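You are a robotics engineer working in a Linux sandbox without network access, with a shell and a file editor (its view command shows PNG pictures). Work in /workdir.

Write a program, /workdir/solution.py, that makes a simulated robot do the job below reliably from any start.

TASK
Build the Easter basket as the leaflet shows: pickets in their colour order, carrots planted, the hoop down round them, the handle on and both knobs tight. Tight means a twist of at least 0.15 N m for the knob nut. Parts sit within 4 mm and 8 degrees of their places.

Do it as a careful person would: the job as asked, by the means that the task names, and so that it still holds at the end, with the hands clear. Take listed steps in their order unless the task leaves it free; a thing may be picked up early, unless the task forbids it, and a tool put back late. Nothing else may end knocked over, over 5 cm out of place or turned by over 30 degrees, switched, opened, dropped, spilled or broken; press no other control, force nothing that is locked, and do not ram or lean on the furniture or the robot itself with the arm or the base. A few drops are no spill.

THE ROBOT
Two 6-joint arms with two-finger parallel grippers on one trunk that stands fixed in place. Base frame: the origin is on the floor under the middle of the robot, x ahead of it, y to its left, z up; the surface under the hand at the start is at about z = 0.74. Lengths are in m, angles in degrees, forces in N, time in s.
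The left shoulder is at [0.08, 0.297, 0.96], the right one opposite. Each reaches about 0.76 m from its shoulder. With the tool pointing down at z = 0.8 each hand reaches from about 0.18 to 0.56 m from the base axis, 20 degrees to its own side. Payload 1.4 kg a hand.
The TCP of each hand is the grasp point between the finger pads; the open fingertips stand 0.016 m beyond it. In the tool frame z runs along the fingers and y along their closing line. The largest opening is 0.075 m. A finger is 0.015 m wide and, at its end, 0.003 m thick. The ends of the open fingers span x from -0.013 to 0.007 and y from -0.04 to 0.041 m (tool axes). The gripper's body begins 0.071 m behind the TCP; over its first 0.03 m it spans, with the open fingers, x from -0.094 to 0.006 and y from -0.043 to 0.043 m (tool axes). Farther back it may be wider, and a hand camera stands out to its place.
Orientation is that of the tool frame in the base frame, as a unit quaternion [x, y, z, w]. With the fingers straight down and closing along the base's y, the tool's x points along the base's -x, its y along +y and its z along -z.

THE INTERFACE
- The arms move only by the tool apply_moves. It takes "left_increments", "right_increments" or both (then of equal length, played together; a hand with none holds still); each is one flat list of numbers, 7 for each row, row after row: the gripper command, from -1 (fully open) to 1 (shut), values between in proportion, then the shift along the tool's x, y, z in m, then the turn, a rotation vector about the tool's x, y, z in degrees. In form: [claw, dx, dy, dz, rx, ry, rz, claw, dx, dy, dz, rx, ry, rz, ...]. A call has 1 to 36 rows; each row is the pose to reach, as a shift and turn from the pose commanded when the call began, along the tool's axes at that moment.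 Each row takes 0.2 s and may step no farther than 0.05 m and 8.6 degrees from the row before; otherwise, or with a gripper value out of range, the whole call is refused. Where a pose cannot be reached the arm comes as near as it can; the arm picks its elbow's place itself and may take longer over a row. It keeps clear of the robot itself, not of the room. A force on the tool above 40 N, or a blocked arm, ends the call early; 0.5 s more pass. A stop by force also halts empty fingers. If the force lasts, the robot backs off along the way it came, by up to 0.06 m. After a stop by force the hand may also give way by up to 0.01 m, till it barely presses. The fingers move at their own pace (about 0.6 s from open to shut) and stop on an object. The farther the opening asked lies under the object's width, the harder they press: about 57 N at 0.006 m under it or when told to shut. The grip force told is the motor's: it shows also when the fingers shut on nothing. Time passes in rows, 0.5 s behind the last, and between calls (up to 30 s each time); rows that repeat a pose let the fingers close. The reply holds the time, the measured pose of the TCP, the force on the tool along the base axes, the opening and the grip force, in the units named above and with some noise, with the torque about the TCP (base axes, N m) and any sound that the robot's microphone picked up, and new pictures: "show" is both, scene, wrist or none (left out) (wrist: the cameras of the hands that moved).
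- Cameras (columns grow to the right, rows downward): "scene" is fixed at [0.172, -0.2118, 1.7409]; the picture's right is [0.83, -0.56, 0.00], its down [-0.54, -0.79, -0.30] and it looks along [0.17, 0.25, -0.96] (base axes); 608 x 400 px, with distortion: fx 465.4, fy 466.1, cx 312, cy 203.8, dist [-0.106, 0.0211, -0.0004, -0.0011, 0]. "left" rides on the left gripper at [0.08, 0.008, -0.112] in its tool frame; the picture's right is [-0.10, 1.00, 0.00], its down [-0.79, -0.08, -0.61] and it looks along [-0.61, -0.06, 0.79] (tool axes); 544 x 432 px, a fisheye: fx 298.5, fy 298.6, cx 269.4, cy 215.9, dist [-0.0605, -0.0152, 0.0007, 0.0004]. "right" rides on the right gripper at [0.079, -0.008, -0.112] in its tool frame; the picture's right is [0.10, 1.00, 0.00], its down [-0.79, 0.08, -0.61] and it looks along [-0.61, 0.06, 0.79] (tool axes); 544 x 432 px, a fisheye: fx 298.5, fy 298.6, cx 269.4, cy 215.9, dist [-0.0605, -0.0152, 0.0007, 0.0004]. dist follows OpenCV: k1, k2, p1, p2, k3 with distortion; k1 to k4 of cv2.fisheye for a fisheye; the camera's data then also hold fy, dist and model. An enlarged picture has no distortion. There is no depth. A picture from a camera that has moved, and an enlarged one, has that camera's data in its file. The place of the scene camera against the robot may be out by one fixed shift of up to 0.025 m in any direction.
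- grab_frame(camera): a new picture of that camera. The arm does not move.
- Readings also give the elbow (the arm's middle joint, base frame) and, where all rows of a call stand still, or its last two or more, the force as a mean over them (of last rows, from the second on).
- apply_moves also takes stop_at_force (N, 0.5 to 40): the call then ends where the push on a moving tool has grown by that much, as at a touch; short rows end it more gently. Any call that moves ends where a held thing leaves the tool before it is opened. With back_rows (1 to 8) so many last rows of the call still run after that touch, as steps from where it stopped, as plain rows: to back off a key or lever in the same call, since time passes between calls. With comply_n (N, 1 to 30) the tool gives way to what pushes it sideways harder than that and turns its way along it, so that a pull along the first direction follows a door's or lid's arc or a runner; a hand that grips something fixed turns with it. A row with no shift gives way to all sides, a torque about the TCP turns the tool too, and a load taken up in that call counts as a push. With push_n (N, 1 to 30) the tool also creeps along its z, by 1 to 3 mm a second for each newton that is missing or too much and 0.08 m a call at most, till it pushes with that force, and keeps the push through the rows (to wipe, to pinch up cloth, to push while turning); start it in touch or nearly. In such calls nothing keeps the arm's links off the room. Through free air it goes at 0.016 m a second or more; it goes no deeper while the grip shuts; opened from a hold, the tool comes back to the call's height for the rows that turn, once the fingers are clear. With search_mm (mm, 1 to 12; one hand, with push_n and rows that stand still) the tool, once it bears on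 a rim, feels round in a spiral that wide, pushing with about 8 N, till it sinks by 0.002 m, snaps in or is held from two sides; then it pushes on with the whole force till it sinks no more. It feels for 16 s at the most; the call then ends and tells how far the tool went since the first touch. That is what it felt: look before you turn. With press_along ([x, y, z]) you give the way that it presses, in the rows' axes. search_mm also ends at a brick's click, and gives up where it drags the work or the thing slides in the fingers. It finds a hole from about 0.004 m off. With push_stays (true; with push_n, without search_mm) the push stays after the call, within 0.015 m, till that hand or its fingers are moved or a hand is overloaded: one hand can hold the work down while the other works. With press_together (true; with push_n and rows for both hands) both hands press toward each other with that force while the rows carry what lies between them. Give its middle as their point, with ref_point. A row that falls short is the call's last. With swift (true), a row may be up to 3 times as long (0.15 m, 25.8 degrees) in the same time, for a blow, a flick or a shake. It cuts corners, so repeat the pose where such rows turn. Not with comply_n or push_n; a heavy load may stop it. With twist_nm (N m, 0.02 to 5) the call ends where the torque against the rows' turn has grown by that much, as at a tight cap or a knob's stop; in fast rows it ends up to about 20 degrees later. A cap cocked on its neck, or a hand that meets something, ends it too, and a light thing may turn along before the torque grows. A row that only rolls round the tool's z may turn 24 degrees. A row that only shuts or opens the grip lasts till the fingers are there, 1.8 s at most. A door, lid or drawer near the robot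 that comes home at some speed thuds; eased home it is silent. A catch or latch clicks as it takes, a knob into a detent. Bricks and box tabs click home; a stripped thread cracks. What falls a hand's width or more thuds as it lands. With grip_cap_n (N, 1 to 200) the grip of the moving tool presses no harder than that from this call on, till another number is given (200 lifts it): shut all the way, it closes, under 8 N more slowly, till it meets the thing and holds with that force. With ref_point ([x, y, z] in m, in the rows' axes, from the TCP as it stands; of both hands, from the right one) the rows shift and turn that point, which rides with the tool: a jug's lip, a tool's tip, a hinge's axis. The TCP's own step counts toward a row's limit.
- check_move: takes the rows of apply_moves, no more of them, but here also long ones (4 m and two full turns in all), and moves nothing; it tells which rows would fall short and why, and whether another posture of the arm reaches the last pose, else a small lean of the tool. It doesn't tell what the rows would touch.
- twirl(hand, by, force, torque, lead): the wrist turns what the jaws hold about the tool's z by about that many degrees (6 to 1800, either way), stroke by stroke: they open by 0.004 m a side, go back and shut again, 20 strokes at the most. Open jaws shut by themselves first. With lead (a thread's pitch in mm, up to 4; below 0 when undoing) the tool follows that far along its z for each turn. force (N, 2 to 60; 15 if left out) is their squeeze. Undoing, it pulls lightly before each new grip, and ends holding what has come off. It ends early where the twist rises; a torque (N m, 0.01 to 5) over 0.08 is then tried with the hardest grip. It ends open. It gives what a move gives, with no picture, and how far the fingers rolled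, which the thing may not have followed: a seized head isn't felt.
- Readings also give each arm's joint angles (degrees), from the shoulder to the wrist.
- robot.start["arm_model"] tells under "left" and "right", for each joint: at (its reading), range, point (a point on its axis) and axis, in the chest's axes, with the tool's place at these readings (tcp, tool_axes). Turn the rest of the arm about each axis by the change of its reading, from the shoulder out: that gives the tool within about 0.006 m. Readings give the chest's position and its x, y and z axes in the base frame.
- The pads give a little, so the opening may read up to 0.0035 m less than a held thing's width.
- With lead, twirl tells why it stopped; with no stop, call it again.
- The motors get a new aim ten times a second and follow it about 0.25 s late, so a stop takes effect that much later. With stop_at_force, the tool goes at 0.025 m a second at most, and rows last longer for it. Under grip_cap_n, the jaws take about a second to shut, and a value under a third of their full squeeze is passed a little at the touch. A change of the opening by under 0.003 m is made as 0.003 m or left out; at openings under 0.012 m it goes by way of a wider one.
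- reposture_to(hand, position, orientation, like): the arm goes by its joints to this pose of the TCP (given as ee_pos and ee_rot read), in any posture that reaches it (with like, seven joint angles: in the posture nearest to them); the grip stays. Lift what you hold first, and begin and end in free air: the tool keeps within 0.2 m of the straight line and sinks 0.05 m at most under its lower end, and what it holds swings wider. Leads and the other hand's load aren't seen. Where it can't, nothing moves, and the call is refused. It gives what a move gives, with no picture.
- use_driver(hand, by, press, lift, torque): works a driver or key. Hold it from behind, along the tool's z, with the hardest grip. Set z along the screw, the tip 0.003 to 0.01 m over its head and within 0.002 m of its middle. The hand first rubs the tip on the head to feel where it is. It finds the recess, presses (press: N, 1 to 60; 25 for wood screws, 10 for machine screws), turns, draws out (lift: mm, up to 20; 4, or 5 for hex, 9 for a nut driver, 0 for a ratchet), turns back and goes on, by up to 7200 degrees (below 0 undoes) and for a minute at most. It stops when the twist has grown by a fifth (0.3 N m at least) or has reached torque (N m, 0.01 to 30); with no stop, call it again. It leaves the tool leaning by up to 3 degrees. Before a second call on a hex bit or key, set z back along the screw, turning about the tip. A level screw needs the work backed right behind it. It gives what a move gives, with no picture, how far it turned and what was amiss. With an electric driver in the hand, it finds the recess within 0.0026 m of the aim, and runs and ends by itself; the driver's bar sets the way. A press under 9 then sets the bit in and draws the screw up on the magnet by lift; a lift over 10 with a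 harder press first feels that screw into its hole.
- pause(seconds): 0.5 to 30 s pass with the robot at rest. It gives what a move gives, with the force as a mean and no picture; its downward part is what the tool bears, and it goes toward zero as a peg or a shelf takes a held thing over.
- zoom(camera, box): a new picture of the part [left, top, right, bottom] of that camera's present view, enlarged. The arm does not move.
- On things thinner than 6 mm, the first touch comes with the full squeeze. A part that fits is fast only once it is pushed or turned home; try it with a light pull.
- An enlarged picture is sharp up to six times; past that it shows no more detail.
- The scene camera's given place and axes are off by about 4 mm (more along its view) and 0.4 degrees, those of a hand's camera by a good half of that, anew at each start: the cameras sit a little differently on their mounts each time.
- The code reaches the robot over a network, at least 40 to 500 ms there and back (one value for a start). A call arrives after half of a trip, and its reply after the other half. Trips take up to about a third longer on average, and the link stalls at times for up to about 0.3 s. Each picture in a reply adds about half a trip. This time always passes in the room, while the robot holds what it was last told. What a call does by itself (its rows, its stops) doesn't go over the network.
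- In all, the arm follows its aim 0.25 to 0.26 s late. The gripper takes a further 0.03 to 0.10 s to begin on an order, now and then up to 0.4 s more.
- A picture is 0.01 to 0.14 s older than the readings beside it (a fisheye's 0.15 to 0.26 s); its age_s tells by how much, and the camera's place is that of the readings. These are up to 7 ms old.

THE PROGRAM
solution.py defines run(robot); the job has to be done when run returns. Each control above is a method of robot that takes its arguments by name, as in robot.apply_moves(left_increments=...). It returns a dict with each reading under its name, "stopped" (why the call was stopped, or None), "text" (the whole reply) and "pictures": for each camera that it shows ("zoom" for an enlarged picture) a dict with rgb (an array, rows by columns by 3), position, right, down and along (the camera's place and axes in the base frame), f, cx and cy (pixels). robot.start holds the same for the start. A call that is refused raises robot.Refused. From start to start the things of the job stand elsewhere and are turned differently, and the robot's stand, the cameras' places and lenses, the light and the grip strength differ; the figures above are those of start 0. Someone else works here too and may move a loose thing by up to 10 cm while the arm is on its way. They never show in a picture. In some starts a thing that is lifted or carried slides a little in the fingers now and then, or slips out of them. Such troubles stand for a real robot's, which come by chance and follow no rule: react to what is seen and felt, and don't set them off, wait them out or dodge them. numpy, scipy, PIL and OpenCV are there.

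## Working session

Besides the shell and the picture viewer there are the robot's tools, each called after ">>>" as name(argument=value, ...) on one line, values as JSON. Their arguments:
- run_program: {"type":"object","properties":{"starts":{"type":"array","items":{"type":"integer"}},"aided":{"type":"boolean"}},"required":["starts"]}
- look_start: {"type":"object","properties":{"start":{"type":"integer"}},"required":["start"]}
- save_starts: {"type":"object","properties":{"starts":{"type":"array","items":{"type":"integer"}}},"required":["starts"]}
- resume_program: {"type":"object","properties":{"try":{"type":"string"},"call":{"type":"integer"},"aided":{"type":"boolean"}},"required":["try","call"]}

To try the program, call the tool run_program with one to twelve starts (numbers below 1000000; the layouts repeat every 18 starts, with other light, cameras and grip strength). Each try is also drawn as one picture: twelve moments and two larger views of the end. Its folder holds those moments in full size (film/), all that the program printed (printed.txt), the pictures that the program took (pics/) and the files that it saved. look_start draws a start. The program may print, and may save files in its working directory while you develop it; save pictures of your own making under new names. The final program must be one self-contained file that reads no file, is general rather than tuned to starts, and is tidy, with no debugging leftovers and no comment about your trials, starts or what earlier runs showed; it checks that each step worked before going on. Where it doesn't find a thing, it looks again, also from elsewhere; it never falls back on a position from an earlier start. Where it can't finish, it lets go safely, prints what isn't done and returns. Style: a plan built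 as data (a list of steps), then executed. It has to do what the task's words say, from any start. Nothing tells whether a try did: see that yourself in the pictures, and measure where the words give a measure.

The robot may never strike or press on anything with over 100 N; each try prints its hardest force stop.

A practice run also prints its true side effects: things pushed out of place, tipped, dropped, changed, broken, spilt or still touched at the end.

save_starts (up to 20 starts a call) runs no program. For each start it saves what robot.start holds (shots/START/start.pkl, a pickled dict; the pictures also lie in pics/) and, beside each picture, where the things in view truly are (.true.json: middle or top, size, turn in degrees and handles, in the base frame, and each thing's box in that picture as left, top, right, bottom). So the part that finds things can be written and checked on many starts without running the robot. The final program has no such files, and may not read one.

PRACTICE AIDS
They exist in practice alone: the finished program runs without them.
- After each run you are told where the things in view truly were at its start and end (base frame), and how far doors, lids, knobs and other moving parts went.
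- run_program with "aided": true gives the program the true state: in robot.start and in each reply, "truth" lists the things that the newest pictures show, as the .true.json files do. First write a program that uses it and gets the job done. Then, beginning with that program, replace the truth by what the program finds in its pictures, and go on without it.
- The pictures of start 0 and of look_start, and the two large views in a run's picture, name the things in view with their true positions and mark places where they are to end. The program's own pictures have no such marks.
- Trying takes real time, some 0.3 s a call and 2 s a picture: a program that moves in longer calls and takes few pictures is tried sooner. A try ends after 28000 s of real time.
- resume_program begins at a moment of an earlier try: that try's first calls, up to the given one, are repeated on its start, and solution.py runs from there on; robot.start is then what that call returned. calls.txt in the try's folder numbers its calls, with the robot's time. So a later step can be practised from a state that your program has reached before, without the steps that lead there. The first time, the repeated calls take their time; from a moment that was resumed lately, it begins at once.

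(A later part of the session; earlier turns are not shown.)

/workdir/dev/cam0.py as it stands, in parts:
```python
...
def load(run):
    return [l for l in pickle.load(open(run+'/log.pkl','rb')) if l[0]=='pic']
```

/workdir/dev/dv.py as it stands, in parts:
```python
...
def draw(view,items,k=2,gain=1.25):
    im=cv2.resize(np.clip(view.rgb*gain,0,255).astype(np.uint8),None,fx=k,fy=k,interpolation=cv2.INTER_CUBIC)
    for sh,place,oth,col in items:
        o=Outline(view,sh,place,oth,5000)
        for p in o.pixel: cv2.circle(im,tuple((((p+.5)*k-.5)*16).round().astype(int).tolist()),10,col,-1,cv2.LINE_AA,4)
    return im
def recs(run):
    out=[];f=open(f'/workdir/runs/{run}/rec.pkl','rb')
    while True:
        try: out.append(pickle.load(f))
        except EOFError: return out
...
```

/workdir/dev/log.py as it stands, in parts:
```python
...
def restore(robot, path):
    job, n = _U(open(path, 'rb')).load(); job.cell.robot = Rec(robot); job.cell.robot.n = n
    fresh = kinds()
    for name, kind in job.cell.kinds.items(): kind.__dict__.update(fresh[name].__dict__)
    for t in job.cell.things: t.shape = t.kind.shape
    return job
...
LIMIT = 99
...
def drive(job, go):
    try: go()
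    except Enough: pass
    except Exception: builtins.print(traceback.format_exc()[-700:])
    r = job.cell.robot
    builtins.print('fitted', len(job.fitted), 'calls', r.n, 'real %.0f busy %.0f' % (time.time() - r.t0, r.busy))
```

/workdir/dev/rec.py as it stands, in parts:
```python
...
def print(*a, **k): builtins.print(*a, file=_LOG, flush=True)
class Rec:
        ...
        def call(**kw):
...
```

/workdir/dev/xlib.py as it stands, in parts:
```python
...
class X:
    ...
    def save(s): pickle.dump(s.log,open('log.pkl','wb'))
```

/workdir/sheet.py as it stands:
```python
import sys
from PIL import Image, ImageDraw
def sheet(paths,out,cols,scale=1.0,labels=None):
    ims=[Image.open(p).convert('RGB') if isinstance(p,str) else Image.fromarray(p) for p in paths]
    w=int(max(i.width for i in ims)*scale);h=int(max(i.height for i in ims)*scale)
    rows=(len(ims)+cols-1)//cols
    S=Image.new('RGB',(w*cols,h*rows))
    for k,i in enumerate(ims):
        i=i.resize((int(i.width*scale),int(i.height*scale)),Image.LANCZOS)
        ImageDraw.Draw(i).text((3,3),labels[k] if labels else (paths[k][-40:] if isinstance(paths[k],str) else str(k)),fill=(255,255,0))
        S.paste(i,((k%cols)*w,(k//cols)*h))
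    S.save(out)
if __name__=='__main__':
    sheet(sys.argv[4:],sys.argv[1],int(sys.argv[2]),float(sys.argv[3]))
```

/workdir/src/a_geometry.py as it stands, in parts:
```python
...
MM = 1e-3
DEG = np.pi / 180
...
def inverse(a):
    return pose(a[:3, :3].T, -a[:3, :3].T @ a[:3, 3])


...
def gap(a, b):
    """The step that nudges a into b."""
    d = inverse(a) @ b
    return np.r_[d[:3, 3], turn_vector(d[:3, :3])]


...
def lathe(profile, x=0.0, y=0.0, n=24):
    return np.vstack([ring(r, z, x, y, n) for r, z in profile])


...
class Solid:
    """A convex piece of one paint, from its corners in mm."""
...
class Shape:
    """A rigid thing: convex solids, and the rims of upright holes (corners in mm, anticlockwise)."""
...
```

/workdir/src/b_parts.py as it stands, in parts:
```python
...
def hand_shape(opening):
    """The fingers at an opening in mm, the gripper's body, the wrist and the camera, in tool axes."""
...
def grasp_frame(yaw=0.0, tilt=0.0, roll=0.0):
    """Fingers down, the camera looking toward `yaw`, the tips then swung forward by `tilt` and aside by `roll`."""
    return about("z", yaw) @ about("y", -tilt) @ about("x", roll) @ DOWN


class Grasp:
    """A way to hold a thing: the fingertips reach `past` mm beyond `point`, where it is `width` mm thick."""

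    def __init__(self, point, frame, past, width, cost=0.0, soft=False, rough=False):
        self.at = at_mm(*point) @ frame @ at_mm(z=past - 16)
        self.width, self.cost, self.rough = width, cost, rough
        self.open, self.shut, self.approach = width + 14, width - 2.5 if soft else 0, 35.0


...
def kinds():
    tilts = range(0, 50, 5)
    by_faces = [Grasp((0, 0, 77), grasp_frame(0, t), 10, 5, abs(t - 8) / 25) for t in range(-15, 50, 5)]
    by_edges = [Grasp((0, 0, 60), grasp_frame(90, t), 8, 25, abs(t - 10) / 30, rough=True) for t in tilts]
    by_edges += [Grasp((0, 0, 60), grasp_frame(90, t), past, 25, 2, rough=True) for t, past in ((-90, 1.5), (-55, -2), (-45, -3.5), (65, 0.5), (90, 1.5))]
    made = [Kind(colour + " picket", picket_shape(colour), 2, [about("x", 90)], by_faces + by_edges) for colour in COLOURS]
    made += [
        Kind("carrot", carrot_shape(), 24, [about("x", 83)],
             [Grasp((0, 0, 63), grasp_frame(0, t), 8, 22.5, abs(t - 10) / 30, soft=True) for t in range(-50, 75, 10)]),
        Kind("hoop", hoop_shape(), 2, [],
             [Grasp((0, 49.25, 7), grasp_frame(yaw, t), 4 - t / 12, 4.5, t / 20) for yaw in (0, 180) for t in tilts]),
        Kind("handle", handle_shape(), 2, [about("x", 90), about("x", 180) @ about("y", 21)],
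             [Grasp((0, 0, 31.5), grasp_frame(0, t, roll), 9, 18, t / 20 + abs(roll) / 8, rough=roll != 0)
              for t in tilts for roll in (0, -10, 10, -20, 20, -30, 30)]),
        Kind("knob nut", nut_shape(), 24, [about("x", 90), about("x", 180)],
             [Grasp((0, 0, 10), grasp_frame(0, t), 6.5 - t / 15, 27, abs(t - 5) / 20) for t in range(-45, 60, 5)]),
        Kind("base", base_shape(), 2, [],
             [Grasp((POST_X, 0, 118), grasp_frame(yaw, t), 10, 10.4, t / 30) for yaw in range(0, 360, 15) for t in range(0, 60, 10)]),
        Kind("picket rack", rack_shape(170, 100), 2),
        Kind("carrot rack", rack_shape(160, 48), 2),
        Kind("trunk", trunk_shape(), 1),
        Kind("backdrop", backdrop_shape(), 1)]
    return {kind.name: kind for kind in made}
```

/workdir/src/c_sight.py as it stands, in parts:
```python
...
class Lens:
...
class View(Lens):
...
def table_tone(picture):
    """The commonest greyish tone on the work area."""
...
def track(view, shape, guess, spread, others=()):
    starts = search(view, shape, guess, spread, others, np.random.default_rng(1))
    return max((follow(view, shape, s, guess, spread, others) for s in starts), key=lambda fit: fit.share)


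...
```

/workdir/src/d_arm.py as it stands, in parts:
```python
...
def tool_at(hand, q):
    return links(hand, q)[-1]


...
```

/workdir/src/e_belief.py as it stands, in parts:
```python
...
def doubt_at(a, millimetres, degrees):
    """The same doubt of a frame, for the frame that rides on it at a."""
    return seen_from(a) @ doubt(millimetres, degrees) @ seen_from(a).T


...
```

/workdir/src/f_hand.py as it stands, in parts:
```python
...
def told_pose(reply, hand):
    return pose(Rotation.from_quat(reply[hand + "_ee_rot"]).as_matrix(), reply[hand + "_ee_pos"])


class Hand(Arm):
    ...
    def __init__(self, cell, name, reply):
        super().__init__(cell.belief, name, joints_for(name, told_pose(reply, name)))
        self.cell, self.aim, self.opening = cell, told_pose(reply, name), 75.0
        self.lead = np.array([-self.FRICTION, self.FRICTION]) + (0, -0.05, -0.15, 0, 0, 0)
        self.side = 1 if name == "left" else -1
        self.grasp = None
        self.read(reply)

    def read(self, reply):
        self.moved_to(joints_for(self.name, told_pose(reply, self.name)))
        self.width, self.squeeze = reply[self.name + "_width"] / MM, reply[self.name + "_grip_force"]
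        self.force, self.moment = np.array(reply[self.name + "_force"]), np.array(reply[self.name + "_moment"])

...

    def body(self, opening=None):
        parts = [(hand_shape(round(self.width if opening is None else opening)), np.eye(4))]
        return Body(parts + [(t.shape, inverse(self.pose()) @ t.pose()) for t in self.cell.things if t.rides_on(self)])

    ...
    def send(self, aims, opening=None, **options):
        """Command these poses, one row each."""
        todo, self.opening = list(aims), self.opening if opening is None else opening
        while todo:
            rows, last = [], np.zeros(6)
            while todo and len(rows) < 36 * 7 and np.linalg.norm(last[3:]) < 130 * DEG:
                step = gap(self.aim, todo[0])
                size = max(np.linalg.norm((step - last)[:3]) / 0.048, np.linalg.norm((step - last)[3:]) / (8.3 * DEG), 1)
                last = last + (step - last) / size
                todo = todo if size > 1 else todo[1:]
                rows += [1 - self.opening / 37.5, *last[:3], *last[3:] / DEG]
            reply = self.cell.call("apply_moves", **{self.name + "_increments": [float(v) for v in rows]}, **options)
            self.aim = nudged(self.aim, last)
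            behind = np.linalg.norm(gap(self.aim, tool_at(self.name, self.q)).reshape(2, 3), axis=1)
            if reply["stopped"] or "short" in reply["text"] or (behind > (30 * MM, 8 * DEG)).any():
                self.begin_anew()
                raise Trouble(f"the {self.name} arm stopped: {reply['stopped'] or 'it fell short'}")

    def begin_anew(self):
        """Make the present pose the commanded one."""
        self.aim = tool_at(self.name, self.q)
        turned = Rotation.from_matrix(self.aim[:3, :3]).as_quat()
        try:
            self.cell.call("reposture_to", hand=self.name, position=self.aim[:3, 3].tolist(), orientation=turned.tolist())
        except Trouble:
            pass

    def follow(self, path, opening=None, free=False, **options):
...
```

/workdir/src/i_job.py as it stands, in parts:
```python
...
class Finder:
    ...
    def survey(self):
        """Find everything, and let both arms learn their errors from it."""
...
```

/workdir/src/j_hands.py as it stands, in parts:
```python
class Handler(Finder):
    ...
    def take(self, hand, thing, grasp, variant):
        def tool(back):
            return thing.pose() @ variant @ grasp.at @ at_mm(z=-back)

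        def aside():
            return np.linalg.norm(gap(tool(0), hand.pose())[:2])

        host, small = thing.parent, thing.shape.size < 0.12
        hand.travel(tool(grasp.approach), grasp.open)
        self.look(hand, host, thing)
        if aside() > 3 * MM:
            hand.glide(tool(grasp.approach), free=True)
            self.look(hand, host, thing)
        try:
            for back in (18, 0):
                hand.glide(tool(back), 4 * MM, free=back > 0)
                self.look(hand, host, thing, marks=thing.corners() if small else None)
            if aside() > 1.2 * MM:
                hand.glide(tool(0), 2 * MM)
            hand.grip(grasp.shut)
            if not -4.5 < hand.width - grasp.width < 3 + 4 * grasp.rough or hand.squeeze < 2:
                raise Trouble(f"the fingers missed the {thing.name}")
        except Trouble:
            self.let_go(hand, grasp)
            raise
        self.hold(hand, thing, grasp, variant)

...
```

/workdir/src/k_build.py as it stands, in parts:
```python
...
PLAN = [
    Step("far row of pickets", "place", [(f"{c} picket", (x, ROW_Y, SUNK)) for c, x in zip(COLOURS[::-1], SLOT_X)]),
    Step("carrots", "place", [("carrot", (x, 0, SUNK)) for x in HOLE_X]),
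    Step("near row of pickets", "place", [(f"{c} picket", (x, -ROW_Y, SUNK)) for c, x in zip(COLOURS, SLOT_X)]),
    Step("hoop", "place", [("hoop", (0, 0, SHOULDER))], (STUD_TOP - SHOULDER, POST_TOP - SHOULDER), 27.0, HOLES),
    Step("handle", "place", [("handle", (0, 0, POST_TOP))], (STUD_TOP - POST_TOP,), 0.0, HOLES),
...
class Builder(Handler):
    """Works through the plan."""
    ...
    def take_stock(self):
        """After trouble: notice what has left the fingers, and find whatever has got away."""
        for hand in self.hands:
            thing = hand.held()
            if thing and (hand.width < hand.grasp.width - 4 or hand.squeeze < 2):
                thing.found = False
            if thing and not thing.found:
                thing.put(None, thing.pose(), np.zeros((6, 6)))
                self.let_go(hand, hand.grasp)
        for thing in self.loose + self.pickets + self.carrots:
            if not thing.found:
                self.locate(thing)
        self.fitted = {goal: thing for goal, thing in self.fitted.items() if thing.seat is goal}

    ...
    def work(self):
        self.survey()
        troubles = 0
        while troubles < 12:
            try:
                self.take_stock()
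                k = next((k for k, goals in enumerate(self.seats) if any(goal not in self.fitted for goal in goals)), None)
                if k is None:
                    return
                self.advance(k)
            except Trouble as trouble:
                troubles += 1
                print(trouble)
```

```bash
cd /workdir && python3 - <<'E'
def sub(p,a,b,n=1):
    s=open(p).read(); assert s.count(a)>=1,(p,a); open(p,'w').write(s.replace(a,b))
sub('src/b_parts.py','''    def __init__(self, point, frame, past, width, cost=0.0, soft=False, rough=False):''','''    def __init__(self, point, frame, past, width, cost=0.0, squash=0.0, rough=False):''')
sub('src/b_parts.py','''        self.open, self.shut, self.approach = width + 14, width - 2.5 if soft else 0, 35.0
''','''        self.open, self.shut, self.approach = width + 14, width - squash - 3 if squash else 0, 35.0
        self.holding = width - squash - 3.5, width + 3 + 4 * rough
''')
sub('src/b_parts.py','soft=True','squash=9')
sub('src/j_hands.py','''            if not -4.5 < hand.width - grasp.width < 3 + 4 * grasp.rough or hand.squeeze < 2:''','''            if not hand.holds(grasp):''')
sub('src/f_hand.py','''    def body(self''','''    def holds(self, grasp):
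        return grasp.holding[0] < self.width < grasp.holding[1] and self.squeeze > 4

    def body(self''')
sub('src/k_build.py','''(hand.width < hand.grasp.width - 4 or hand.squeeze < 2)''','''not hand.holds(hand.grasp)''')
sub('src/k_build.py','''        self.survey()
        troubles = 0''','''        troubles = 0''')
sub('src/f_hand.py','''            if reply["stopped"] or "short" in reply["text"] or (behind > (30 * MM, 8 * DEG)).any():
                self.begin_anew()
''','''            if reply["stopped"] or "short" in reply["text"] or (behind > (30 * MM, 8 * DEG)).any():
                self.aim = tool_at(self.name, self.q)
                if "commanded pose is now" not in reply["text"]:
                    self.begin_anew()
''')
sub('src/f_hand.py','''        self.aim = tool_at(self.name, self.q)
        turned = Rotation.from_matrix(self.aim[:3, :3]).as_quat()
        try:
            self.cell.call("reposture_to", hand=self.name, position=self.aim[:3, 3].tolist(), orientation=turned.tolist())
        except Trouble:
            pass
''','''        turned = Rotation.from_matrix(self.aim[:3, :3]).as_quat()
        self.cell.call("reposture_to", hand=self.name, position=self.aim[:3, 3].tolist(), orientation=turned.tolist())
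''')
E
cat > dev/y3.py <<'E'
def run(robot):
    if FROM: job = restore(robot, '/workdir/runs/' + FROM); drive(job, job.work)
    else: job = Builder(Rec(robot), PLAN); drive(job, lambda: (job.survey(), job.work()))
E
cat > mk.sh <<'E'
#!/bin/sh
# mk.sh LIMIT [run call]
cd /workdir; if [ -n "$2" ]; then F="'$(basename runs/$2_*)/cp/$3.pkl'"; else F=None; fi
printf "LIMIT = $1\nFROM = $F\n" > dev/_cfg.py
./build.sh dev/rec.py dev/log.py dev/_cfg.py ${MAIN:-dev/y3.py}
E
cat > lg.sh <<'E'
#!/bin/sh
# lg.sh run from to : log without the sightings
grep -v " see " /workdir/runs/$1_*/log.txt | cut -c1-150 | sed -n "${2:-1},${3:-\$}p"
E
chmod +x mk.sh lg.sh; ./mk.sh 13 016 103; grep -o "right_joint angles.*" -m1 -r start0/*.txt 2>/dev/null | head -1; python3 - <<'E'
import pickle
f=open('/workdir/runs/016_start5/rec.pkl','rb'); pickle.load(f); r=pickle.load(f)[2]; print(r['text']); print([k for k in r])
E
```

```text
clock: 3.1
left_ee_pos: [0.2502, 0.4497, 1.001]
left_ee_rot: [-0.259, 0.966, 0.001, 0.002]
left_force: [2.9, 0.8, 0.7]
left_moment: [0.11, -0.04, 0.04]
left_width: 0.0751
left_grip_force: 0.1
left_joint angles: [-37.0, 2.8, 0.0, 96.9, 80.0, 89.9, -7.0]
left_elbow: [0.0859, 0.32, 1.2241]
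right_ee_pos: [0.3231, -0.0909, 0.9658]
right_ee_rot: [-0.003, 1.0, -0.003, 0.006]
right_force: [0.4, -1.0, -0.4]
right_moment: [-0.03, -0.01, 0.01]
right_width: 0.0751
right_grip_force: 0.2
right_joint angles: [34.6, 21.7, 0.0, 81.8, 76.1, 90.7, 34.3]
right_elbow: [0.157, -0.233, 1.2048]
left joints allow a turn about the tool's z of: [110.0, -130.0]
chest position: [-0.0002, -0.0001, 0.9599]
chest axes: [[1.0, 0.0, 0.0], [0.0, 1.0, 0.0], [0.0, 0.0, 1.0]]
['stopped', 'text', 'clock', 'left_ee_pos', 'left_ee_rot', 'left_force', 'left_moment', 'left_width', 'left_grip_force', 'left_joint angles', 'left_elbow', 'right_ee_pos', 'right_ee_rot', 'right_force', 'right_moment', 'right_width', 'right_grip_force', 'right_joint angles', 'right_elbow', "left joints allow a turn about the tool's z of", 'chest position', 'chest axes', 'pictures']
```

>>> resume_program(try="016_start5", call=103)

```text
start 5: the program ran to its end; ended at 1115 s after 413 calls; force stops 0; side effects: none; picture: runs/018_start5/film.png
truly, at the start (base frame, m): basket base middle [0.408, 0.045, 0.816], turned 169.0 degrees; pink picket middle [0.416, 0.228, 0.791], turned -91.0 degrees; yellow picket middle [0.371, 0.177, 0.791], turned -91.0 degrees; blue picket middle [0.328, 0.23, 0.791], turned -91.0 degrees; lilac picket middle [0.46, 0.228, 0.791], turned -91.0 degrees; lilac picket middle [0.415, 0.176, 0.791], turned -91.0 degrees; blue picket middle [0.372, 0.229, 0.791], turned -91.0 degrees; yellow picket middle [0.327, 0.178, 0.791], turned -91.0 degrees; pink picket middle [0.459, 0.176, 0.791], turned -91.0 degrees; felt carrot middle [0.256, 0.259, 0.798], turned -92.0 degrees; felt carrot middle [0.254, 0.203, 0.798], turned -92.0 degrees; felt carrot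 middle [0.253, 0.147, 0.798], turned -92.0 degrees; basket hoop middle [0.458, -0.19, 0.747], turned 99.0 degrees; basket handle middle [0.216, -0.117, 0.757], turned 104.0 degrees; knob nut middle [0.272, 0.023, 0.752], turned -2.0 degrees; knob nut middle [0.349, -0.157, 0.752], turned -155.0 degrees
truly, at the end (base frame, m): basket base middle [0.408, 0.045, 0.816], turned 169.0 degrees; pink picket middle [0.355, 0.014, 0.791], turned -11.0 degrees; yellow picket middle [0.371, 0.177, 0.791], turned -91.0 degrees; blue picket middle [0.415, -0.001, 0.791], turned -11.0 degrees; lilac picket middle [0.445, -0.007, 0.791], turned -11.0 degrees; lilac picket middle [0.415, 0.176, 0.791], turned -91.0 degrees; blue picket middle [0.372, 0.229, 0.791], turned -91.0 degrees; yellow picket middle [0.385, 0.007, 0.792], turned -11.0 degrees; pink picket middle [0.459, 0.176, 0.791], turned -91.0 degrees; felt carrot middle [0.256, 0.259, 0.798], turned -92.0 degrees; felt carrot middle [0.254, 0.203, 0.798], turned -92.0 degrees; felt carrot middle [0.432, 0.122, 0.767], turned -19.0 degrees; basket hoop middle [0.458, -0.19, 0.747], turned 99.0 degrees; basket handle middle [0.216, -0.117, 0.757], turned 104.0 degrees; knob nut middle [0.272, 0.023, 0.752], turned -2.0 degrees; knob nut middle [0.349, -0.157, 0.752], turned -155.0 degrees
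fitted 4 calls 516 real 735 busy 533
```

```bash
cd /workdir && sed -n '1,95p' runs/018_start5/log.txt | grep -v "see . \(hoop\|handle\|knob\|picket rack\)" | cut -c1-170; ./lg.sh 018 | grep -v "^\[" | sort | uniq -c | sort -rn | head -20
```

```text
CHECKPOINT 103 fitted 4 real 0
== TAKE left carrot tilt 20 [0.258 0.146 0.746]
[104] t183 l travel [0.265 0.17  0.876] err [-0.4 -1.  -0.3  0.3  0.1 -0.1] F [0.3 0.2 1.5] M [ 0.05 -0.02  0.  ] w 36.0 0.1
   [105] see l carrot rack share 0.95 n 56 moved [-1.3  1.5 -2.2  0.4  0.3  0.2]
   [105] see l carrot share 0.95 n 75 moved [ 1.  -0.7  1.2 -0.4 -1.4 -0. ]
   [105] see l base share 0.95 n 484 moved [ 0.2  0.9  1.   0.1 -0.2  0.1]
[106] t186 l glide z94.1 err [-0.7 -0.2 -0.8  0.1 -0.1 -0.1] F [0.8 0.5 1. ] M [-0.02  0.03 -0.02] w 36.0 0.0
   [107] see l carrot rack share 0.97 n 23 moved [-0.7  0.3  0.1 -0.1  0.1 -0. ]
   [107] see l carrot share 0.90 n 75 moved [ 1.4 -0.1  2.2  0.2  0.8  0.1]
[108] t188 l glide z79.6 err [-0.9  0.7 -1.2  0.4  0.2 -0.4] F [0.2 0.  1.4] M [ 0.03  0.   -0.03] w 36.0 0.0
   [109] see l carrot rack share 1.00 n 27 moved [ 0.4 -0.1 -0.5 -0.  -0.1  0.1]
   [109] see l carrot share 0.92 n 76 moved [ 0.7 -0.1  0.4  0.1  0.   0. ]
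[110] t190 l grip 10  F [-0.2 -0.9  2.2] M [ 0.04  0.03 -0.02] w 13.6 19.3
[111] t192 l glide z101.3 err [ 0.5  0.1  0.5  0.   0.1 -0.1] F [-1.  -0.9 -1.8] M [ 0.02 -0.08  0.03] w 13.6 18.7
   [112] see l carrot rack share 1.00 n 20 moved [ 0.5 -0.3 -0.  -0.1 -0.   0.1]
   [112] see l carrot share 0.20 n 54 moved [ 3.5 -0.1  3.5 -1.5 -3.5  0.1]
   [112] see l carrot share 0.69 n 35 moved [-9.9  2.4  7.7 -2.  -3.8 -0.4]
== LOWER left carrot base [0.415 0.042 0.747]
[113] t199 l travel [0.415 0.059 0.834] err [-0.9 -1.2  1.2 -0.1 -0.   0.2] F [0.1 0.2 1.4] M [ 0.03  0.05 -0.01] w 13.3 18.8
   [114] see l base share 0.98 n 496 moved [-1.   0.3 -0.5 -0.   0.1  0. ]
   [114] see l carrot share 0.81 n 37 moved [-1.2  1.  -1.7  0.4  1.4  0. ]
   [114] see l carrot share 0.61 n 52 moved [ -2.1   1.1 -10.7   0.8   7.8  -0.7]
   [114] see l carrot rack share 0.92 n 18 moved [-0.1 -0.5 -0.2 -0.   0.   0.1]
[115] t202 l glide z91.9 err [ 0.5  1.5  0.9  0.1 -0.5  0.1] F [-2.3  1.7 -0.5] M [-0.03 -0.03 -0.02] w 13.3 18.6
   [116] see l base share 0.91 n 77 moved [ 0.2 -0.1  0.4 -0.1  0.1 -0. ]
   [116] see l carrot share 0.67 n 37 moved [ 0.5 -0.7  0.4 -1.1 -2.8 -0. ]
   [116] see l carrot share 0.66 n 39 moved [-3.4  0.3 -7.7 -3.5 -8.5 -0.7]
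   [117] see l base share 0.98 n 477 moved [-0.3  0.2 -0.2 -0.   0.   0. ]
   [117] see l carrot share 0.83 n 41 moved [-2.2  0.8 -3.1 -1.  -1.8 -0. ]
   [117] see l carrot share 0.83 n 33 moved [-2.   0.4  2.4  0.1  2.1 -0.5]
   [117] see l carrot rack share 1.00 n 25 moved [ 0.1  0.1  0.1  0.   0.  -0. ]
[118] t204 l glide z90.3 err [ 0.6 -1.5  1.7 -0.3 -0.3  0.3] F [ 2.8 -1.6  1.6] M [0.05 0.   0.02] w 13.6 19.3
[119] t206 l glide z78.8 err [ 1.1 -1.  12.6 -0.2 -0.5 -0. ] F [-0.5  1.3  8.1] M [0.1 0.1 0. ] w 13.6 19.0
[120] t207 l glide z93.8 err [-1.1  1.2 -0.4  0.4  0.1  0.2] F [-2.2  0.6 -1.9] M [-0.04 -0.02  0.02] w 13.3 18.8
   [121] see l base share 0.90 n 74 moved [ 0.8  0.   0.9 -0.1  0.  -0.1]
   [121] see l carrot share 0.64 n 39 moved [-0.6 -0.3 -1.9 -0.7 -2.2  0. ]
   [121] see l carrot share 0.70 n 39 moved [-2.   0.2 -4.6 -1.8 -5.4  0.1]
   [122] see l base share 0.97 n 479 moved [-0.6  0.5 -0.7  0.  -0.   0. ]
   [122] see l carrot share 0.84 n 39 moved [-1.3  0.5 -4.6 -1.4 -3.1 -0. ]
   [122] see l carrot share 0.66 n 25 moved [-32.2  11.4 -37.4   1.4   8.   -2.5]
   [122] see l carrot rack share 1.00 n 29 moved [ 0.7 -0.2 -0.  -0.  -0.  -0.1]
[123] t212 l glide z95.4 err [ 0.9  0.  -1.6 -0.1  0.1  0.3] F [ 5.2 -1.7 -0.3] M [0.02 0.04 0.  ] w 13.3 18.9
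[124] t214 l glide z83.9 err [ 1.1  0.   6.9 -0.3  0.   0.1] F [0.8 0.7 5.4] M [ 0.09  0.05 -0.02] w 13.3 19.2
[125] t215 l glide z98.9 err [-1.8  0.5 -2.   0.5  0.2 -0.1] F [ 0.4  0.2 -2.4] M [ 0.02 -0.04  0.04] w 13.3 18.7
   [126] see l base share 0.94 n 83 moved [ 0.2  0.2 -0.4 -0.   0.   0. ]
   [126] see l carrot share 0.66 n 43 moved [-4.1  1.1 -4.9  0.4 -0.8  0. ]
   [126] see l carrot share 0.70 n 43 moved [ -8.4   3.  -12.8  -1.3  -6.7   0.4]
   [127] see l base share 0.98 n 475 moved [-0.4  0.2 -0.1  0.1 -0.   0. ]
   [127] see l carrot share 0.88 n 39 moved [-4.4  1.6 -4.4  0.7  1.3  0. ]
   [127] see l carrot rack share 0.97 n 31 moved [ 0.5  0.   0.   0.  -0.  -0. ]
[128] t217 l glide z100.8 err [ 0.6  0.7  0.1  0.   0.2 -0.1] F [ 1.6 -2.2 -1.6] M [-0.07 -0.01  0.  ] w 13.3 19.0
[129] t220 l glide z89.3 err [0.4 0.1 2.6 0.2 0.1 0.1] F [ 0.  -0.6  4.2] M [ 0.08  0.06 -0.03] w 13.3 19.5
[130] t221 l glide z82.3 err [ 1.3  0.   9.   0.   0.  -0.1] F [ 1.  -0.2  8.4] M [ 0.11  0.09 -0.03] w 13.3 18.9
   miss [1.3 6.  0.1 0. ]
[132] t223 l grip 36  F [-0.7  1.1  0.4] M [0.02 0.   0.04] w 36.5 0.0
[133] t226 l glide z147.9 err [-0.3  0.9 -1.5 -0.2  0.1  0.1] F [ 0.7 -0.3 -0.9] M [ 0.05 -0.06  0.02] w 36.5 0.0
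   [134] see l base share 0.95 n 448 moved [ 0.7  1.3 -0.3 -0.  -0.2  0. ]
   [134] see l carrot share 0.05 n 75 moved [-0.2  0.1  0.2  1.7 -2.1  0. ]
   [134] see l carrot share 0.08 n 90 moved [ 7.3 -3.5 30.6 10.6 19.3 -0.2]
   [134] see l carrot rack share 1.00 n 54 moved [ 0.3 -0.5 -0.4 -0.1 -0.1 -0. ]
the carrot is not where it was
== LOCATE carrot [0.415 0.041 0.799]
      8 the carrot is not where it was
      4 the carrot is nowhere to be seen
      4 == LOCATE carrot [0.441 0.035 0.794]
      2 == LOCATE carrot [0.442 0.03  0.794]
      2 == LOCATE carrot [0.44  0.036 0.795]
      1 CHECKPOINT 512 fitted 4 real 715
      1 CHECKPOINT 444 fitted 4 real 585
      1 CHECKPOINT 407 fitted 4 real 515
      1 CHECKPOINT 370 fitted 4 real 454
      1 CHECKPOINT 271 fitted 4 real 291
      1 CHECKPOINT 234 fitted 4 real 222
      1 CHECKPOINT 166 fitted 4 real 101
      1 CHECKPOINT 103 fitted 4 real 0
      1 == TAKE left carrot tilt 40 [0.452 0.036 0.744]
      1 == TAKE left carrot tilt 40 [0.451 0.041 0.744]
      1 == TAKE left carrot tilt 40 [0.45  0.044 0.745]
      1 == TAKE left carrot tilt 40 [0.45  0.041 0.744]
      1 == TAKE left carrot tilt 40 [0.449 0.045 0.745]
      1 == TAKE left carrot tilt 40 [0.449 0.043 0.742]
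      1 == TAKE left carrot tilt 40 [0.448 0.043 0.747]
```

```bash
cd /workdir && R=runs/018_start5; ls $R/pics | head -12; python3 sheet.py v/a.png 3 0.7 $R/ov/112.jpg $R/ov/116.jpg $R/ov/121.jpg  $R/ov/126.jpg $R/ov/134.jpg $R/ov/114.jpg
```

```text
127_left.json
127_left.png
130_left.json
130_left.png
132_zoom.json
132_zoom.png
134_zoom.json
134_zoom.png
137_zoom.json
137_zoom.png
140_left.json
140_left.png
```

View /workdir/v/a.png

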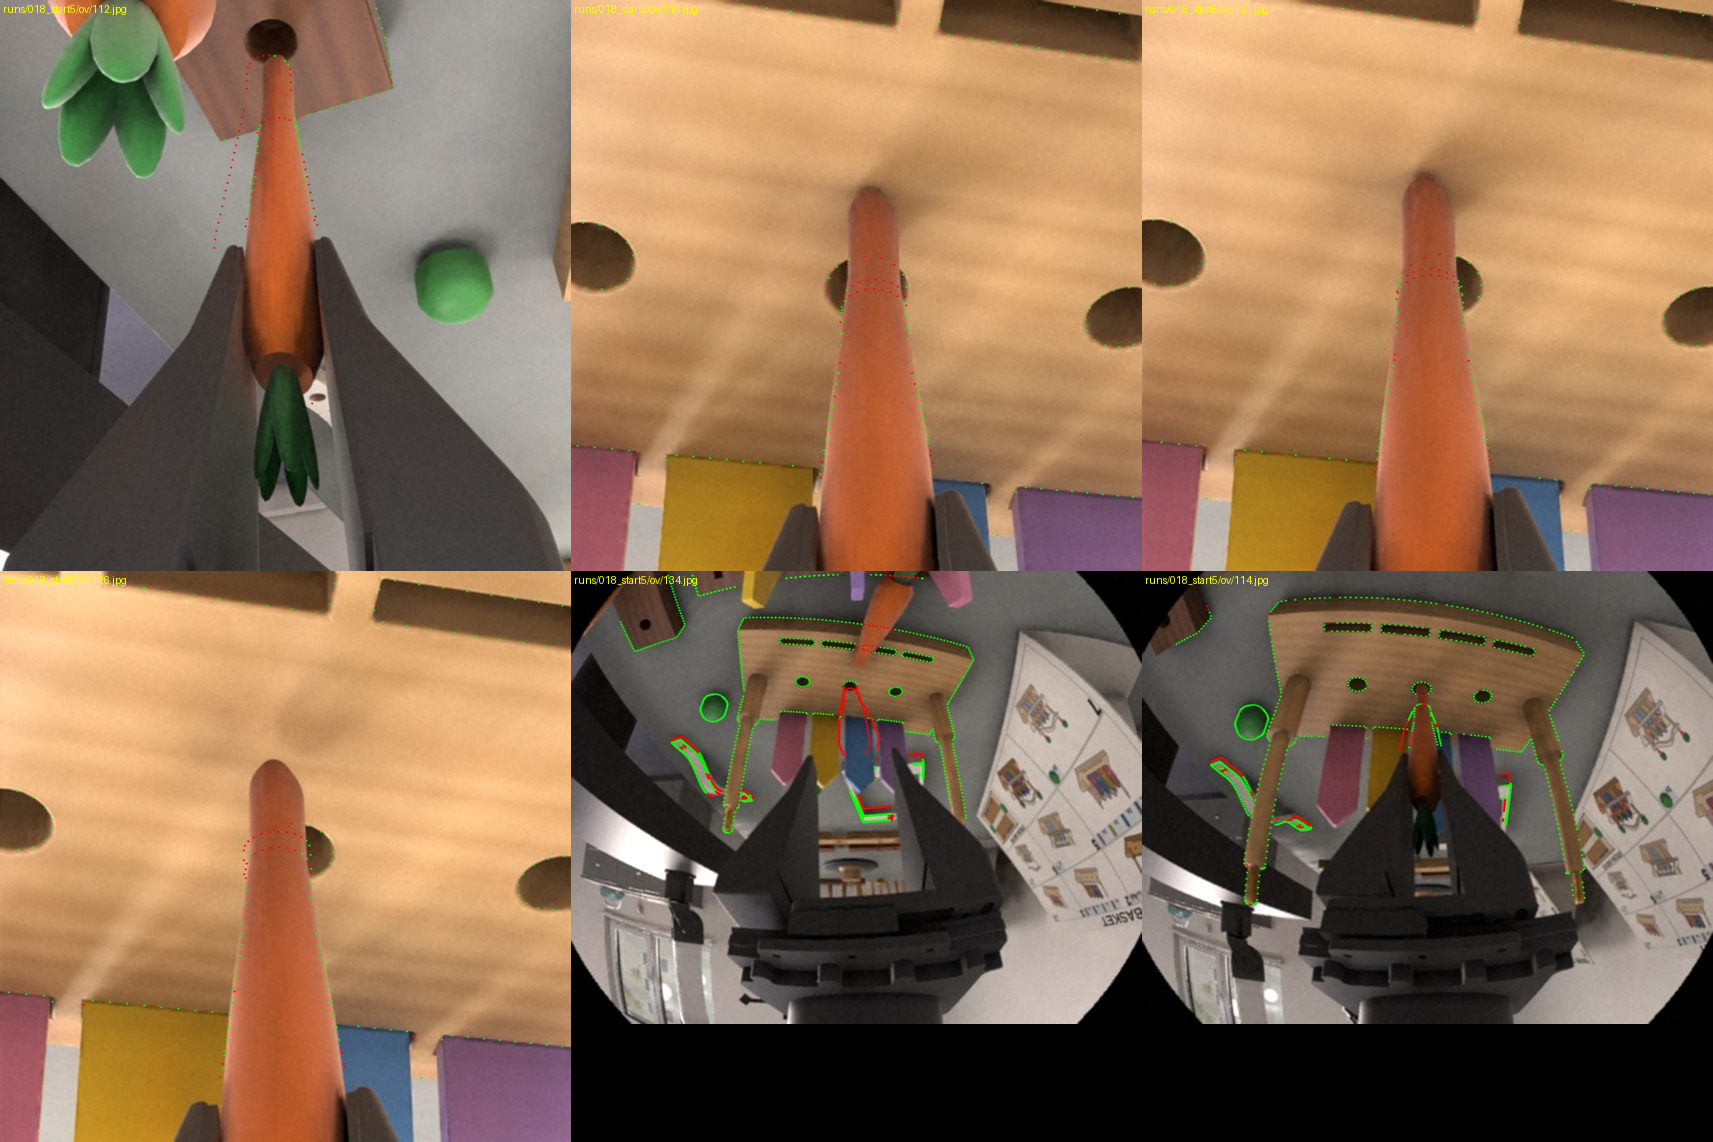

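```bash
cd /workdir && cat > dev/u1.py <<'E'
from dv import *
def cshape(sx,sy,tip=4.8,kink=9):
    S=np.array([sx,sy,1])
    shape = Shape([Solid("carrot", lathe(((tip, kink), (10, 45), (11.55, 70.5), (9.5, 77)))*S),
                   Solid("carrot", lathe(((tip, 0), (tip, kink)))*S),
                   Solid("green", lathe(((5, 77), (10.5, 95), (10.5, 103)), n=10)*S)], spacing=2 * MM)
    shape.exposed &= shape.paint == "carrot"
    return shape
ims=[]
for run,ns,w in (('018_start5',(112,116),13.6),('016_start5',(122,),18.6)):
    R=recs(run); st=recs('016_start5')[0][2] if run[2]!='6' else R[0][2]
    off=103 if run[2]=='8' else 0
    mount=inverse(told_pose(st,'left'))@Lens(st['pictures']['left']).told; bal=table_tone(st['pictures']['left'])
    g=Grasp((0,0,63),grasp_frame(0,20),8,22.5)
    place=inverse(mount)@inverse(g.at)
    for n in ns:
        v=View('left',R[n-off][2]['pictures']['zoom'],bal); res=[]
        for sx in (1,1.05,1.1,1.2):
            for sy in np.arange(.55,1,.03):
                sh=cshape(sx,sy); D=doubt_at(inverse(g.at),(2,2,1.5),(.5,1.5,.5)); D[5]=0;D[:,5]=0
                f=track(v,sh,place,D,[(hand_shape(round(w)),inverse(mount),False)])
                res.append((round(f.share,2),sx,round(sy,2),f.count,(gap(place,f.place)/np.r_[[MM]*3,[DEG]*3]).round(1),sh,f.place))
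        res.sort(key=lambda r:-r[0])
        print(run,n)
        for r in res[:6]: print('  ',r[:5])
        ims.append(draw(v,[(res[0][5],res[0][6],[],(0,255,0))],1.5))
    del R
Image.fromarray(np.hstack(ims)).save('v/a.png')
E
timeout 500 python3 dev/u1.py
```

```text
018_start5 112
   (np.float64(0.98), 1, np.float64(0.67), 58, array([-0.3,  0.6, -2.2,  1.3,  3.7,  0. ]))
   (np.float64(0.98), 1.05, np.float64(0.67), 58, array([ 0.1,  0.6, -2.4,  1.3,  3.5,  0. ]))
   (np.float64(0.98), 1.1, np.float64(0.67), 58, array([ 0.4,  0.6, -2.5,  1.3,  3.2, -0. ]))
   (np.float64(0.98), 1.2, np.float64(0.67), 58, array([ 1.1,  0.6, -2.9,  1.2,  2.8, -0. ]))
   (np.float64(0.96), 1, np.float64(0.64), 62, array([-2.1,  0.7,  0.3,  1.1,  1.4,  0. ]))
   (np.float64(0.96), 1, np.float64(0.7), 57, array([ 1.3,  0.5, -4.2,  1.5,  5.7,  0. ]))
018_start5 116
   (np.float64(0.95), 1, np.float64(0.64), 57, array([-2.4,  0.6,  0.8,  0.9,  1.7, -0. ]))
   (np.float64(0.95), 1.2, np.float64(0.67), 53, array([-2. ,  0.6,  1.4,  1.1,  4.1, -0. ]))
   (np.float64(0.95), 1.2, np.float64(0.7), 52, array([-1.4,  0.5,  0.6,  1.3,  6.1, -0. ]))
   (np.float64(0.94), 1, np.float64(0.67), 54, array([-2. ,  0.6,  0.4,  1.1,  4.4, -0. ]))
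   (np.float64(0.94), 1.05, np.float64(0.64), 58, array([-2. ,  0.5,  0.5,  0.8,  1.5, -0. ]))
   (np.float64(0.94), 1.05, np.float64(0.67), 54, array([-2.3,  0.6,  1.1,  1.2,  4.5, -0. ]))
016_start5 122
   (np.float64(0.96), 1, np.float64(0.91), 61, array([ 1.1, -0.2, -5.1,  0.8,  5.3,  0. ]))
   (np.float64(0.96), 1.05, np.float64(0.91), 61, array([ 1.4, -0.2, -5.3,  0.8,  5.1,  0. ]))
   (np.float64(0.95), 1.1, np.float64(0.91), 61, array([ 1.7, -0.2, -5.5,  0.8,  4.8,  0. ]))
   (np.float64(0.95), 1.2, np.float64(0.94), 59, array([ 3.8, -0.3, -7.8,  0.9,  6.2, -0. ]))
   (np.float64(0.94), 1, np.float64(0.85), 66, array([-1.2, -0.1, -1.9,  0.3,  1.4,  0. ]))
   (np.float64(0.94), 1, np.float64(0.88), 61, array([-0.3, -0. , -3.2,  0.7,  3.5,  0. ]))
```

View /workdir/v/a.png

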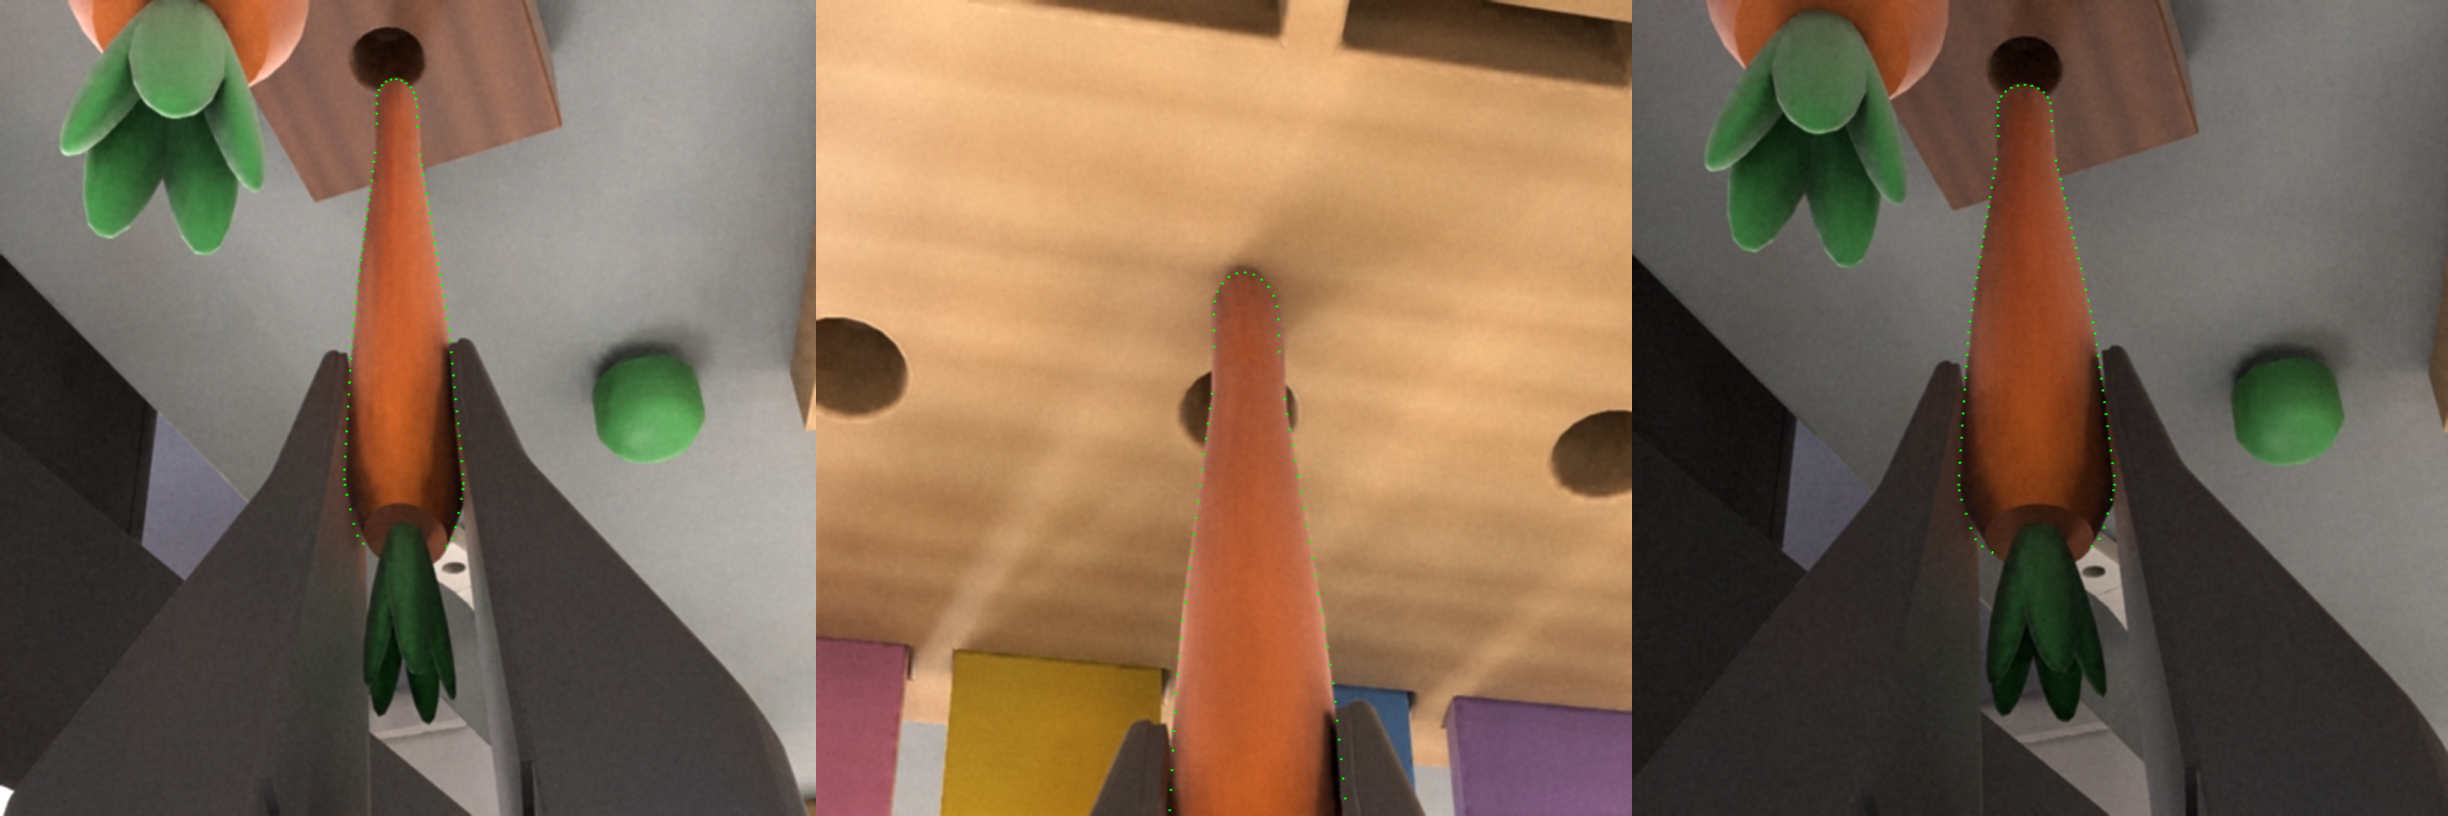

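```bash
cd /workdir && grep -n -B4 "found at" runs/018_start5/log.txt | cut -c1-140 | head -36
```

```text
354-   [166] see r carrot share 0.49 n 82 moved [ 21.3   6.3   5.1  17.5 -10.2   2.4]
355-   [166] see r carrot share 0.98 n 59 moved [-11.3  16.5   5.6  13.4  -7.1  -1.4]
356-   [166] see r carrot share 0.77 n 20 moved [-0.7 -0.7 -0.8 10.9 -9.1  0.1]
357-   [166] see r carrot share 0.77 n 21 moved [ -0.3  -0.3  -3.9   9.3 -10.1   0.9]
358:   found at [0.442 0.03  0.794] lean 13
--
890-   [234] see r carrot share 1.00 n 53 moved [  0.7 -13.5   2.6   0.7   5.8  -0.7]
891-   [234] see r carrot share 0.56 n 89 moved [-5.1 -6.3  0.5  1.3  2.9 -0.1]
892-   [234] see r carrot share 0.77 n 23 moved [-0.7 -0.6 -0.8 10.  -8.9  0.2]
893-   [234] see r carrot share 0.70 n 25 moved [-0.3 -0.  -4.2  8.8 -9.8  0.8]
894:   found at [0.44  0.034 0.794] lean 13
--
1163-   [271] see r carrot share 1.00 n 19 moved [ -3.3 -12.9   2.8   1.1  -4.2  -0.4]
1164-   [271] see r carrot share 0.98 n 55 moved [ -4.9 -20.2   1.8  -4.3  14.9  -1.6]
1165-   [271] see r carrot share 0.80 n 22 moved [-0.6 -0.6 -0.8 10.6 -9.   0.1]
1166-   [271] see r carrot share 0.81 n 22 moved [-0.4 -0.2 -2.9  9.2 -9.8  0.8]
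1167:   found at [0.441 0.035 0.794] lean 13
--
1956-   [370] see r carrot share 0.98 n 52 moved [ -3.5 -19.3   3.6  -4.   14.7  -1.6]
1957-   [370] see r carrot share 0.56 n 82 moved [-1.3 -0.3 -4.4  3.2  2.4 -0.2]
1958-   [370] see r carrot share 0.74 n 24 moved [-0.6 -0.6 -0.9 10.1 -9.2  0.2]
1959-   [370] see r carrot share 0.75 n 25 moved [  0.1   0.3  -5.6   7.1 -10.6   0.2]
1960:   found at [0.439 0.039 0.793] lean 12
--
2231-   [407] see r carrot share 1.00 n 17 moved [ -2.  -13.2   2.8   1.   -3.8  -0.4]
2232-   [407] see r carrot share 0.98 n 53 moved [ -3.3 -18.6   2.2  -3.6  14.   -1.7]
2233-   [407] see r carrot share 0.76 n 25 moved [-0.7 -0.6 -0.8 10.2 -8.9  0.3]
2234-   [407] see r carrot share 0.75 n 24 moved [-0.4 -0.3 -2.3 10.1 -9.3  1. ]
2235:   found at [0.439 0.038 0.795] lean 13
--
2506-   [444] see r carrot share 0.96 n 55 moved [ -1.9 -20.2   2.4  -3.9  14.3  -1.6]
2507-   [444] see r carrot share 0.56 n 92 moved [-11.  -23.7  10.4  -3.1  -4.2   0.5]
2508-   [444] see r carrot share 0.76 n 23 moved [-0.7 -0.7 -0.8 10.3 -8.7  0.2]
2509-   [444] see r carrot share 0.76 n 24 moved [-0.5 -0.2 -2.9  9.9 -9.4  0.8]
2510:   found at [0.44  0.036 0.795] lean 13
--
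```

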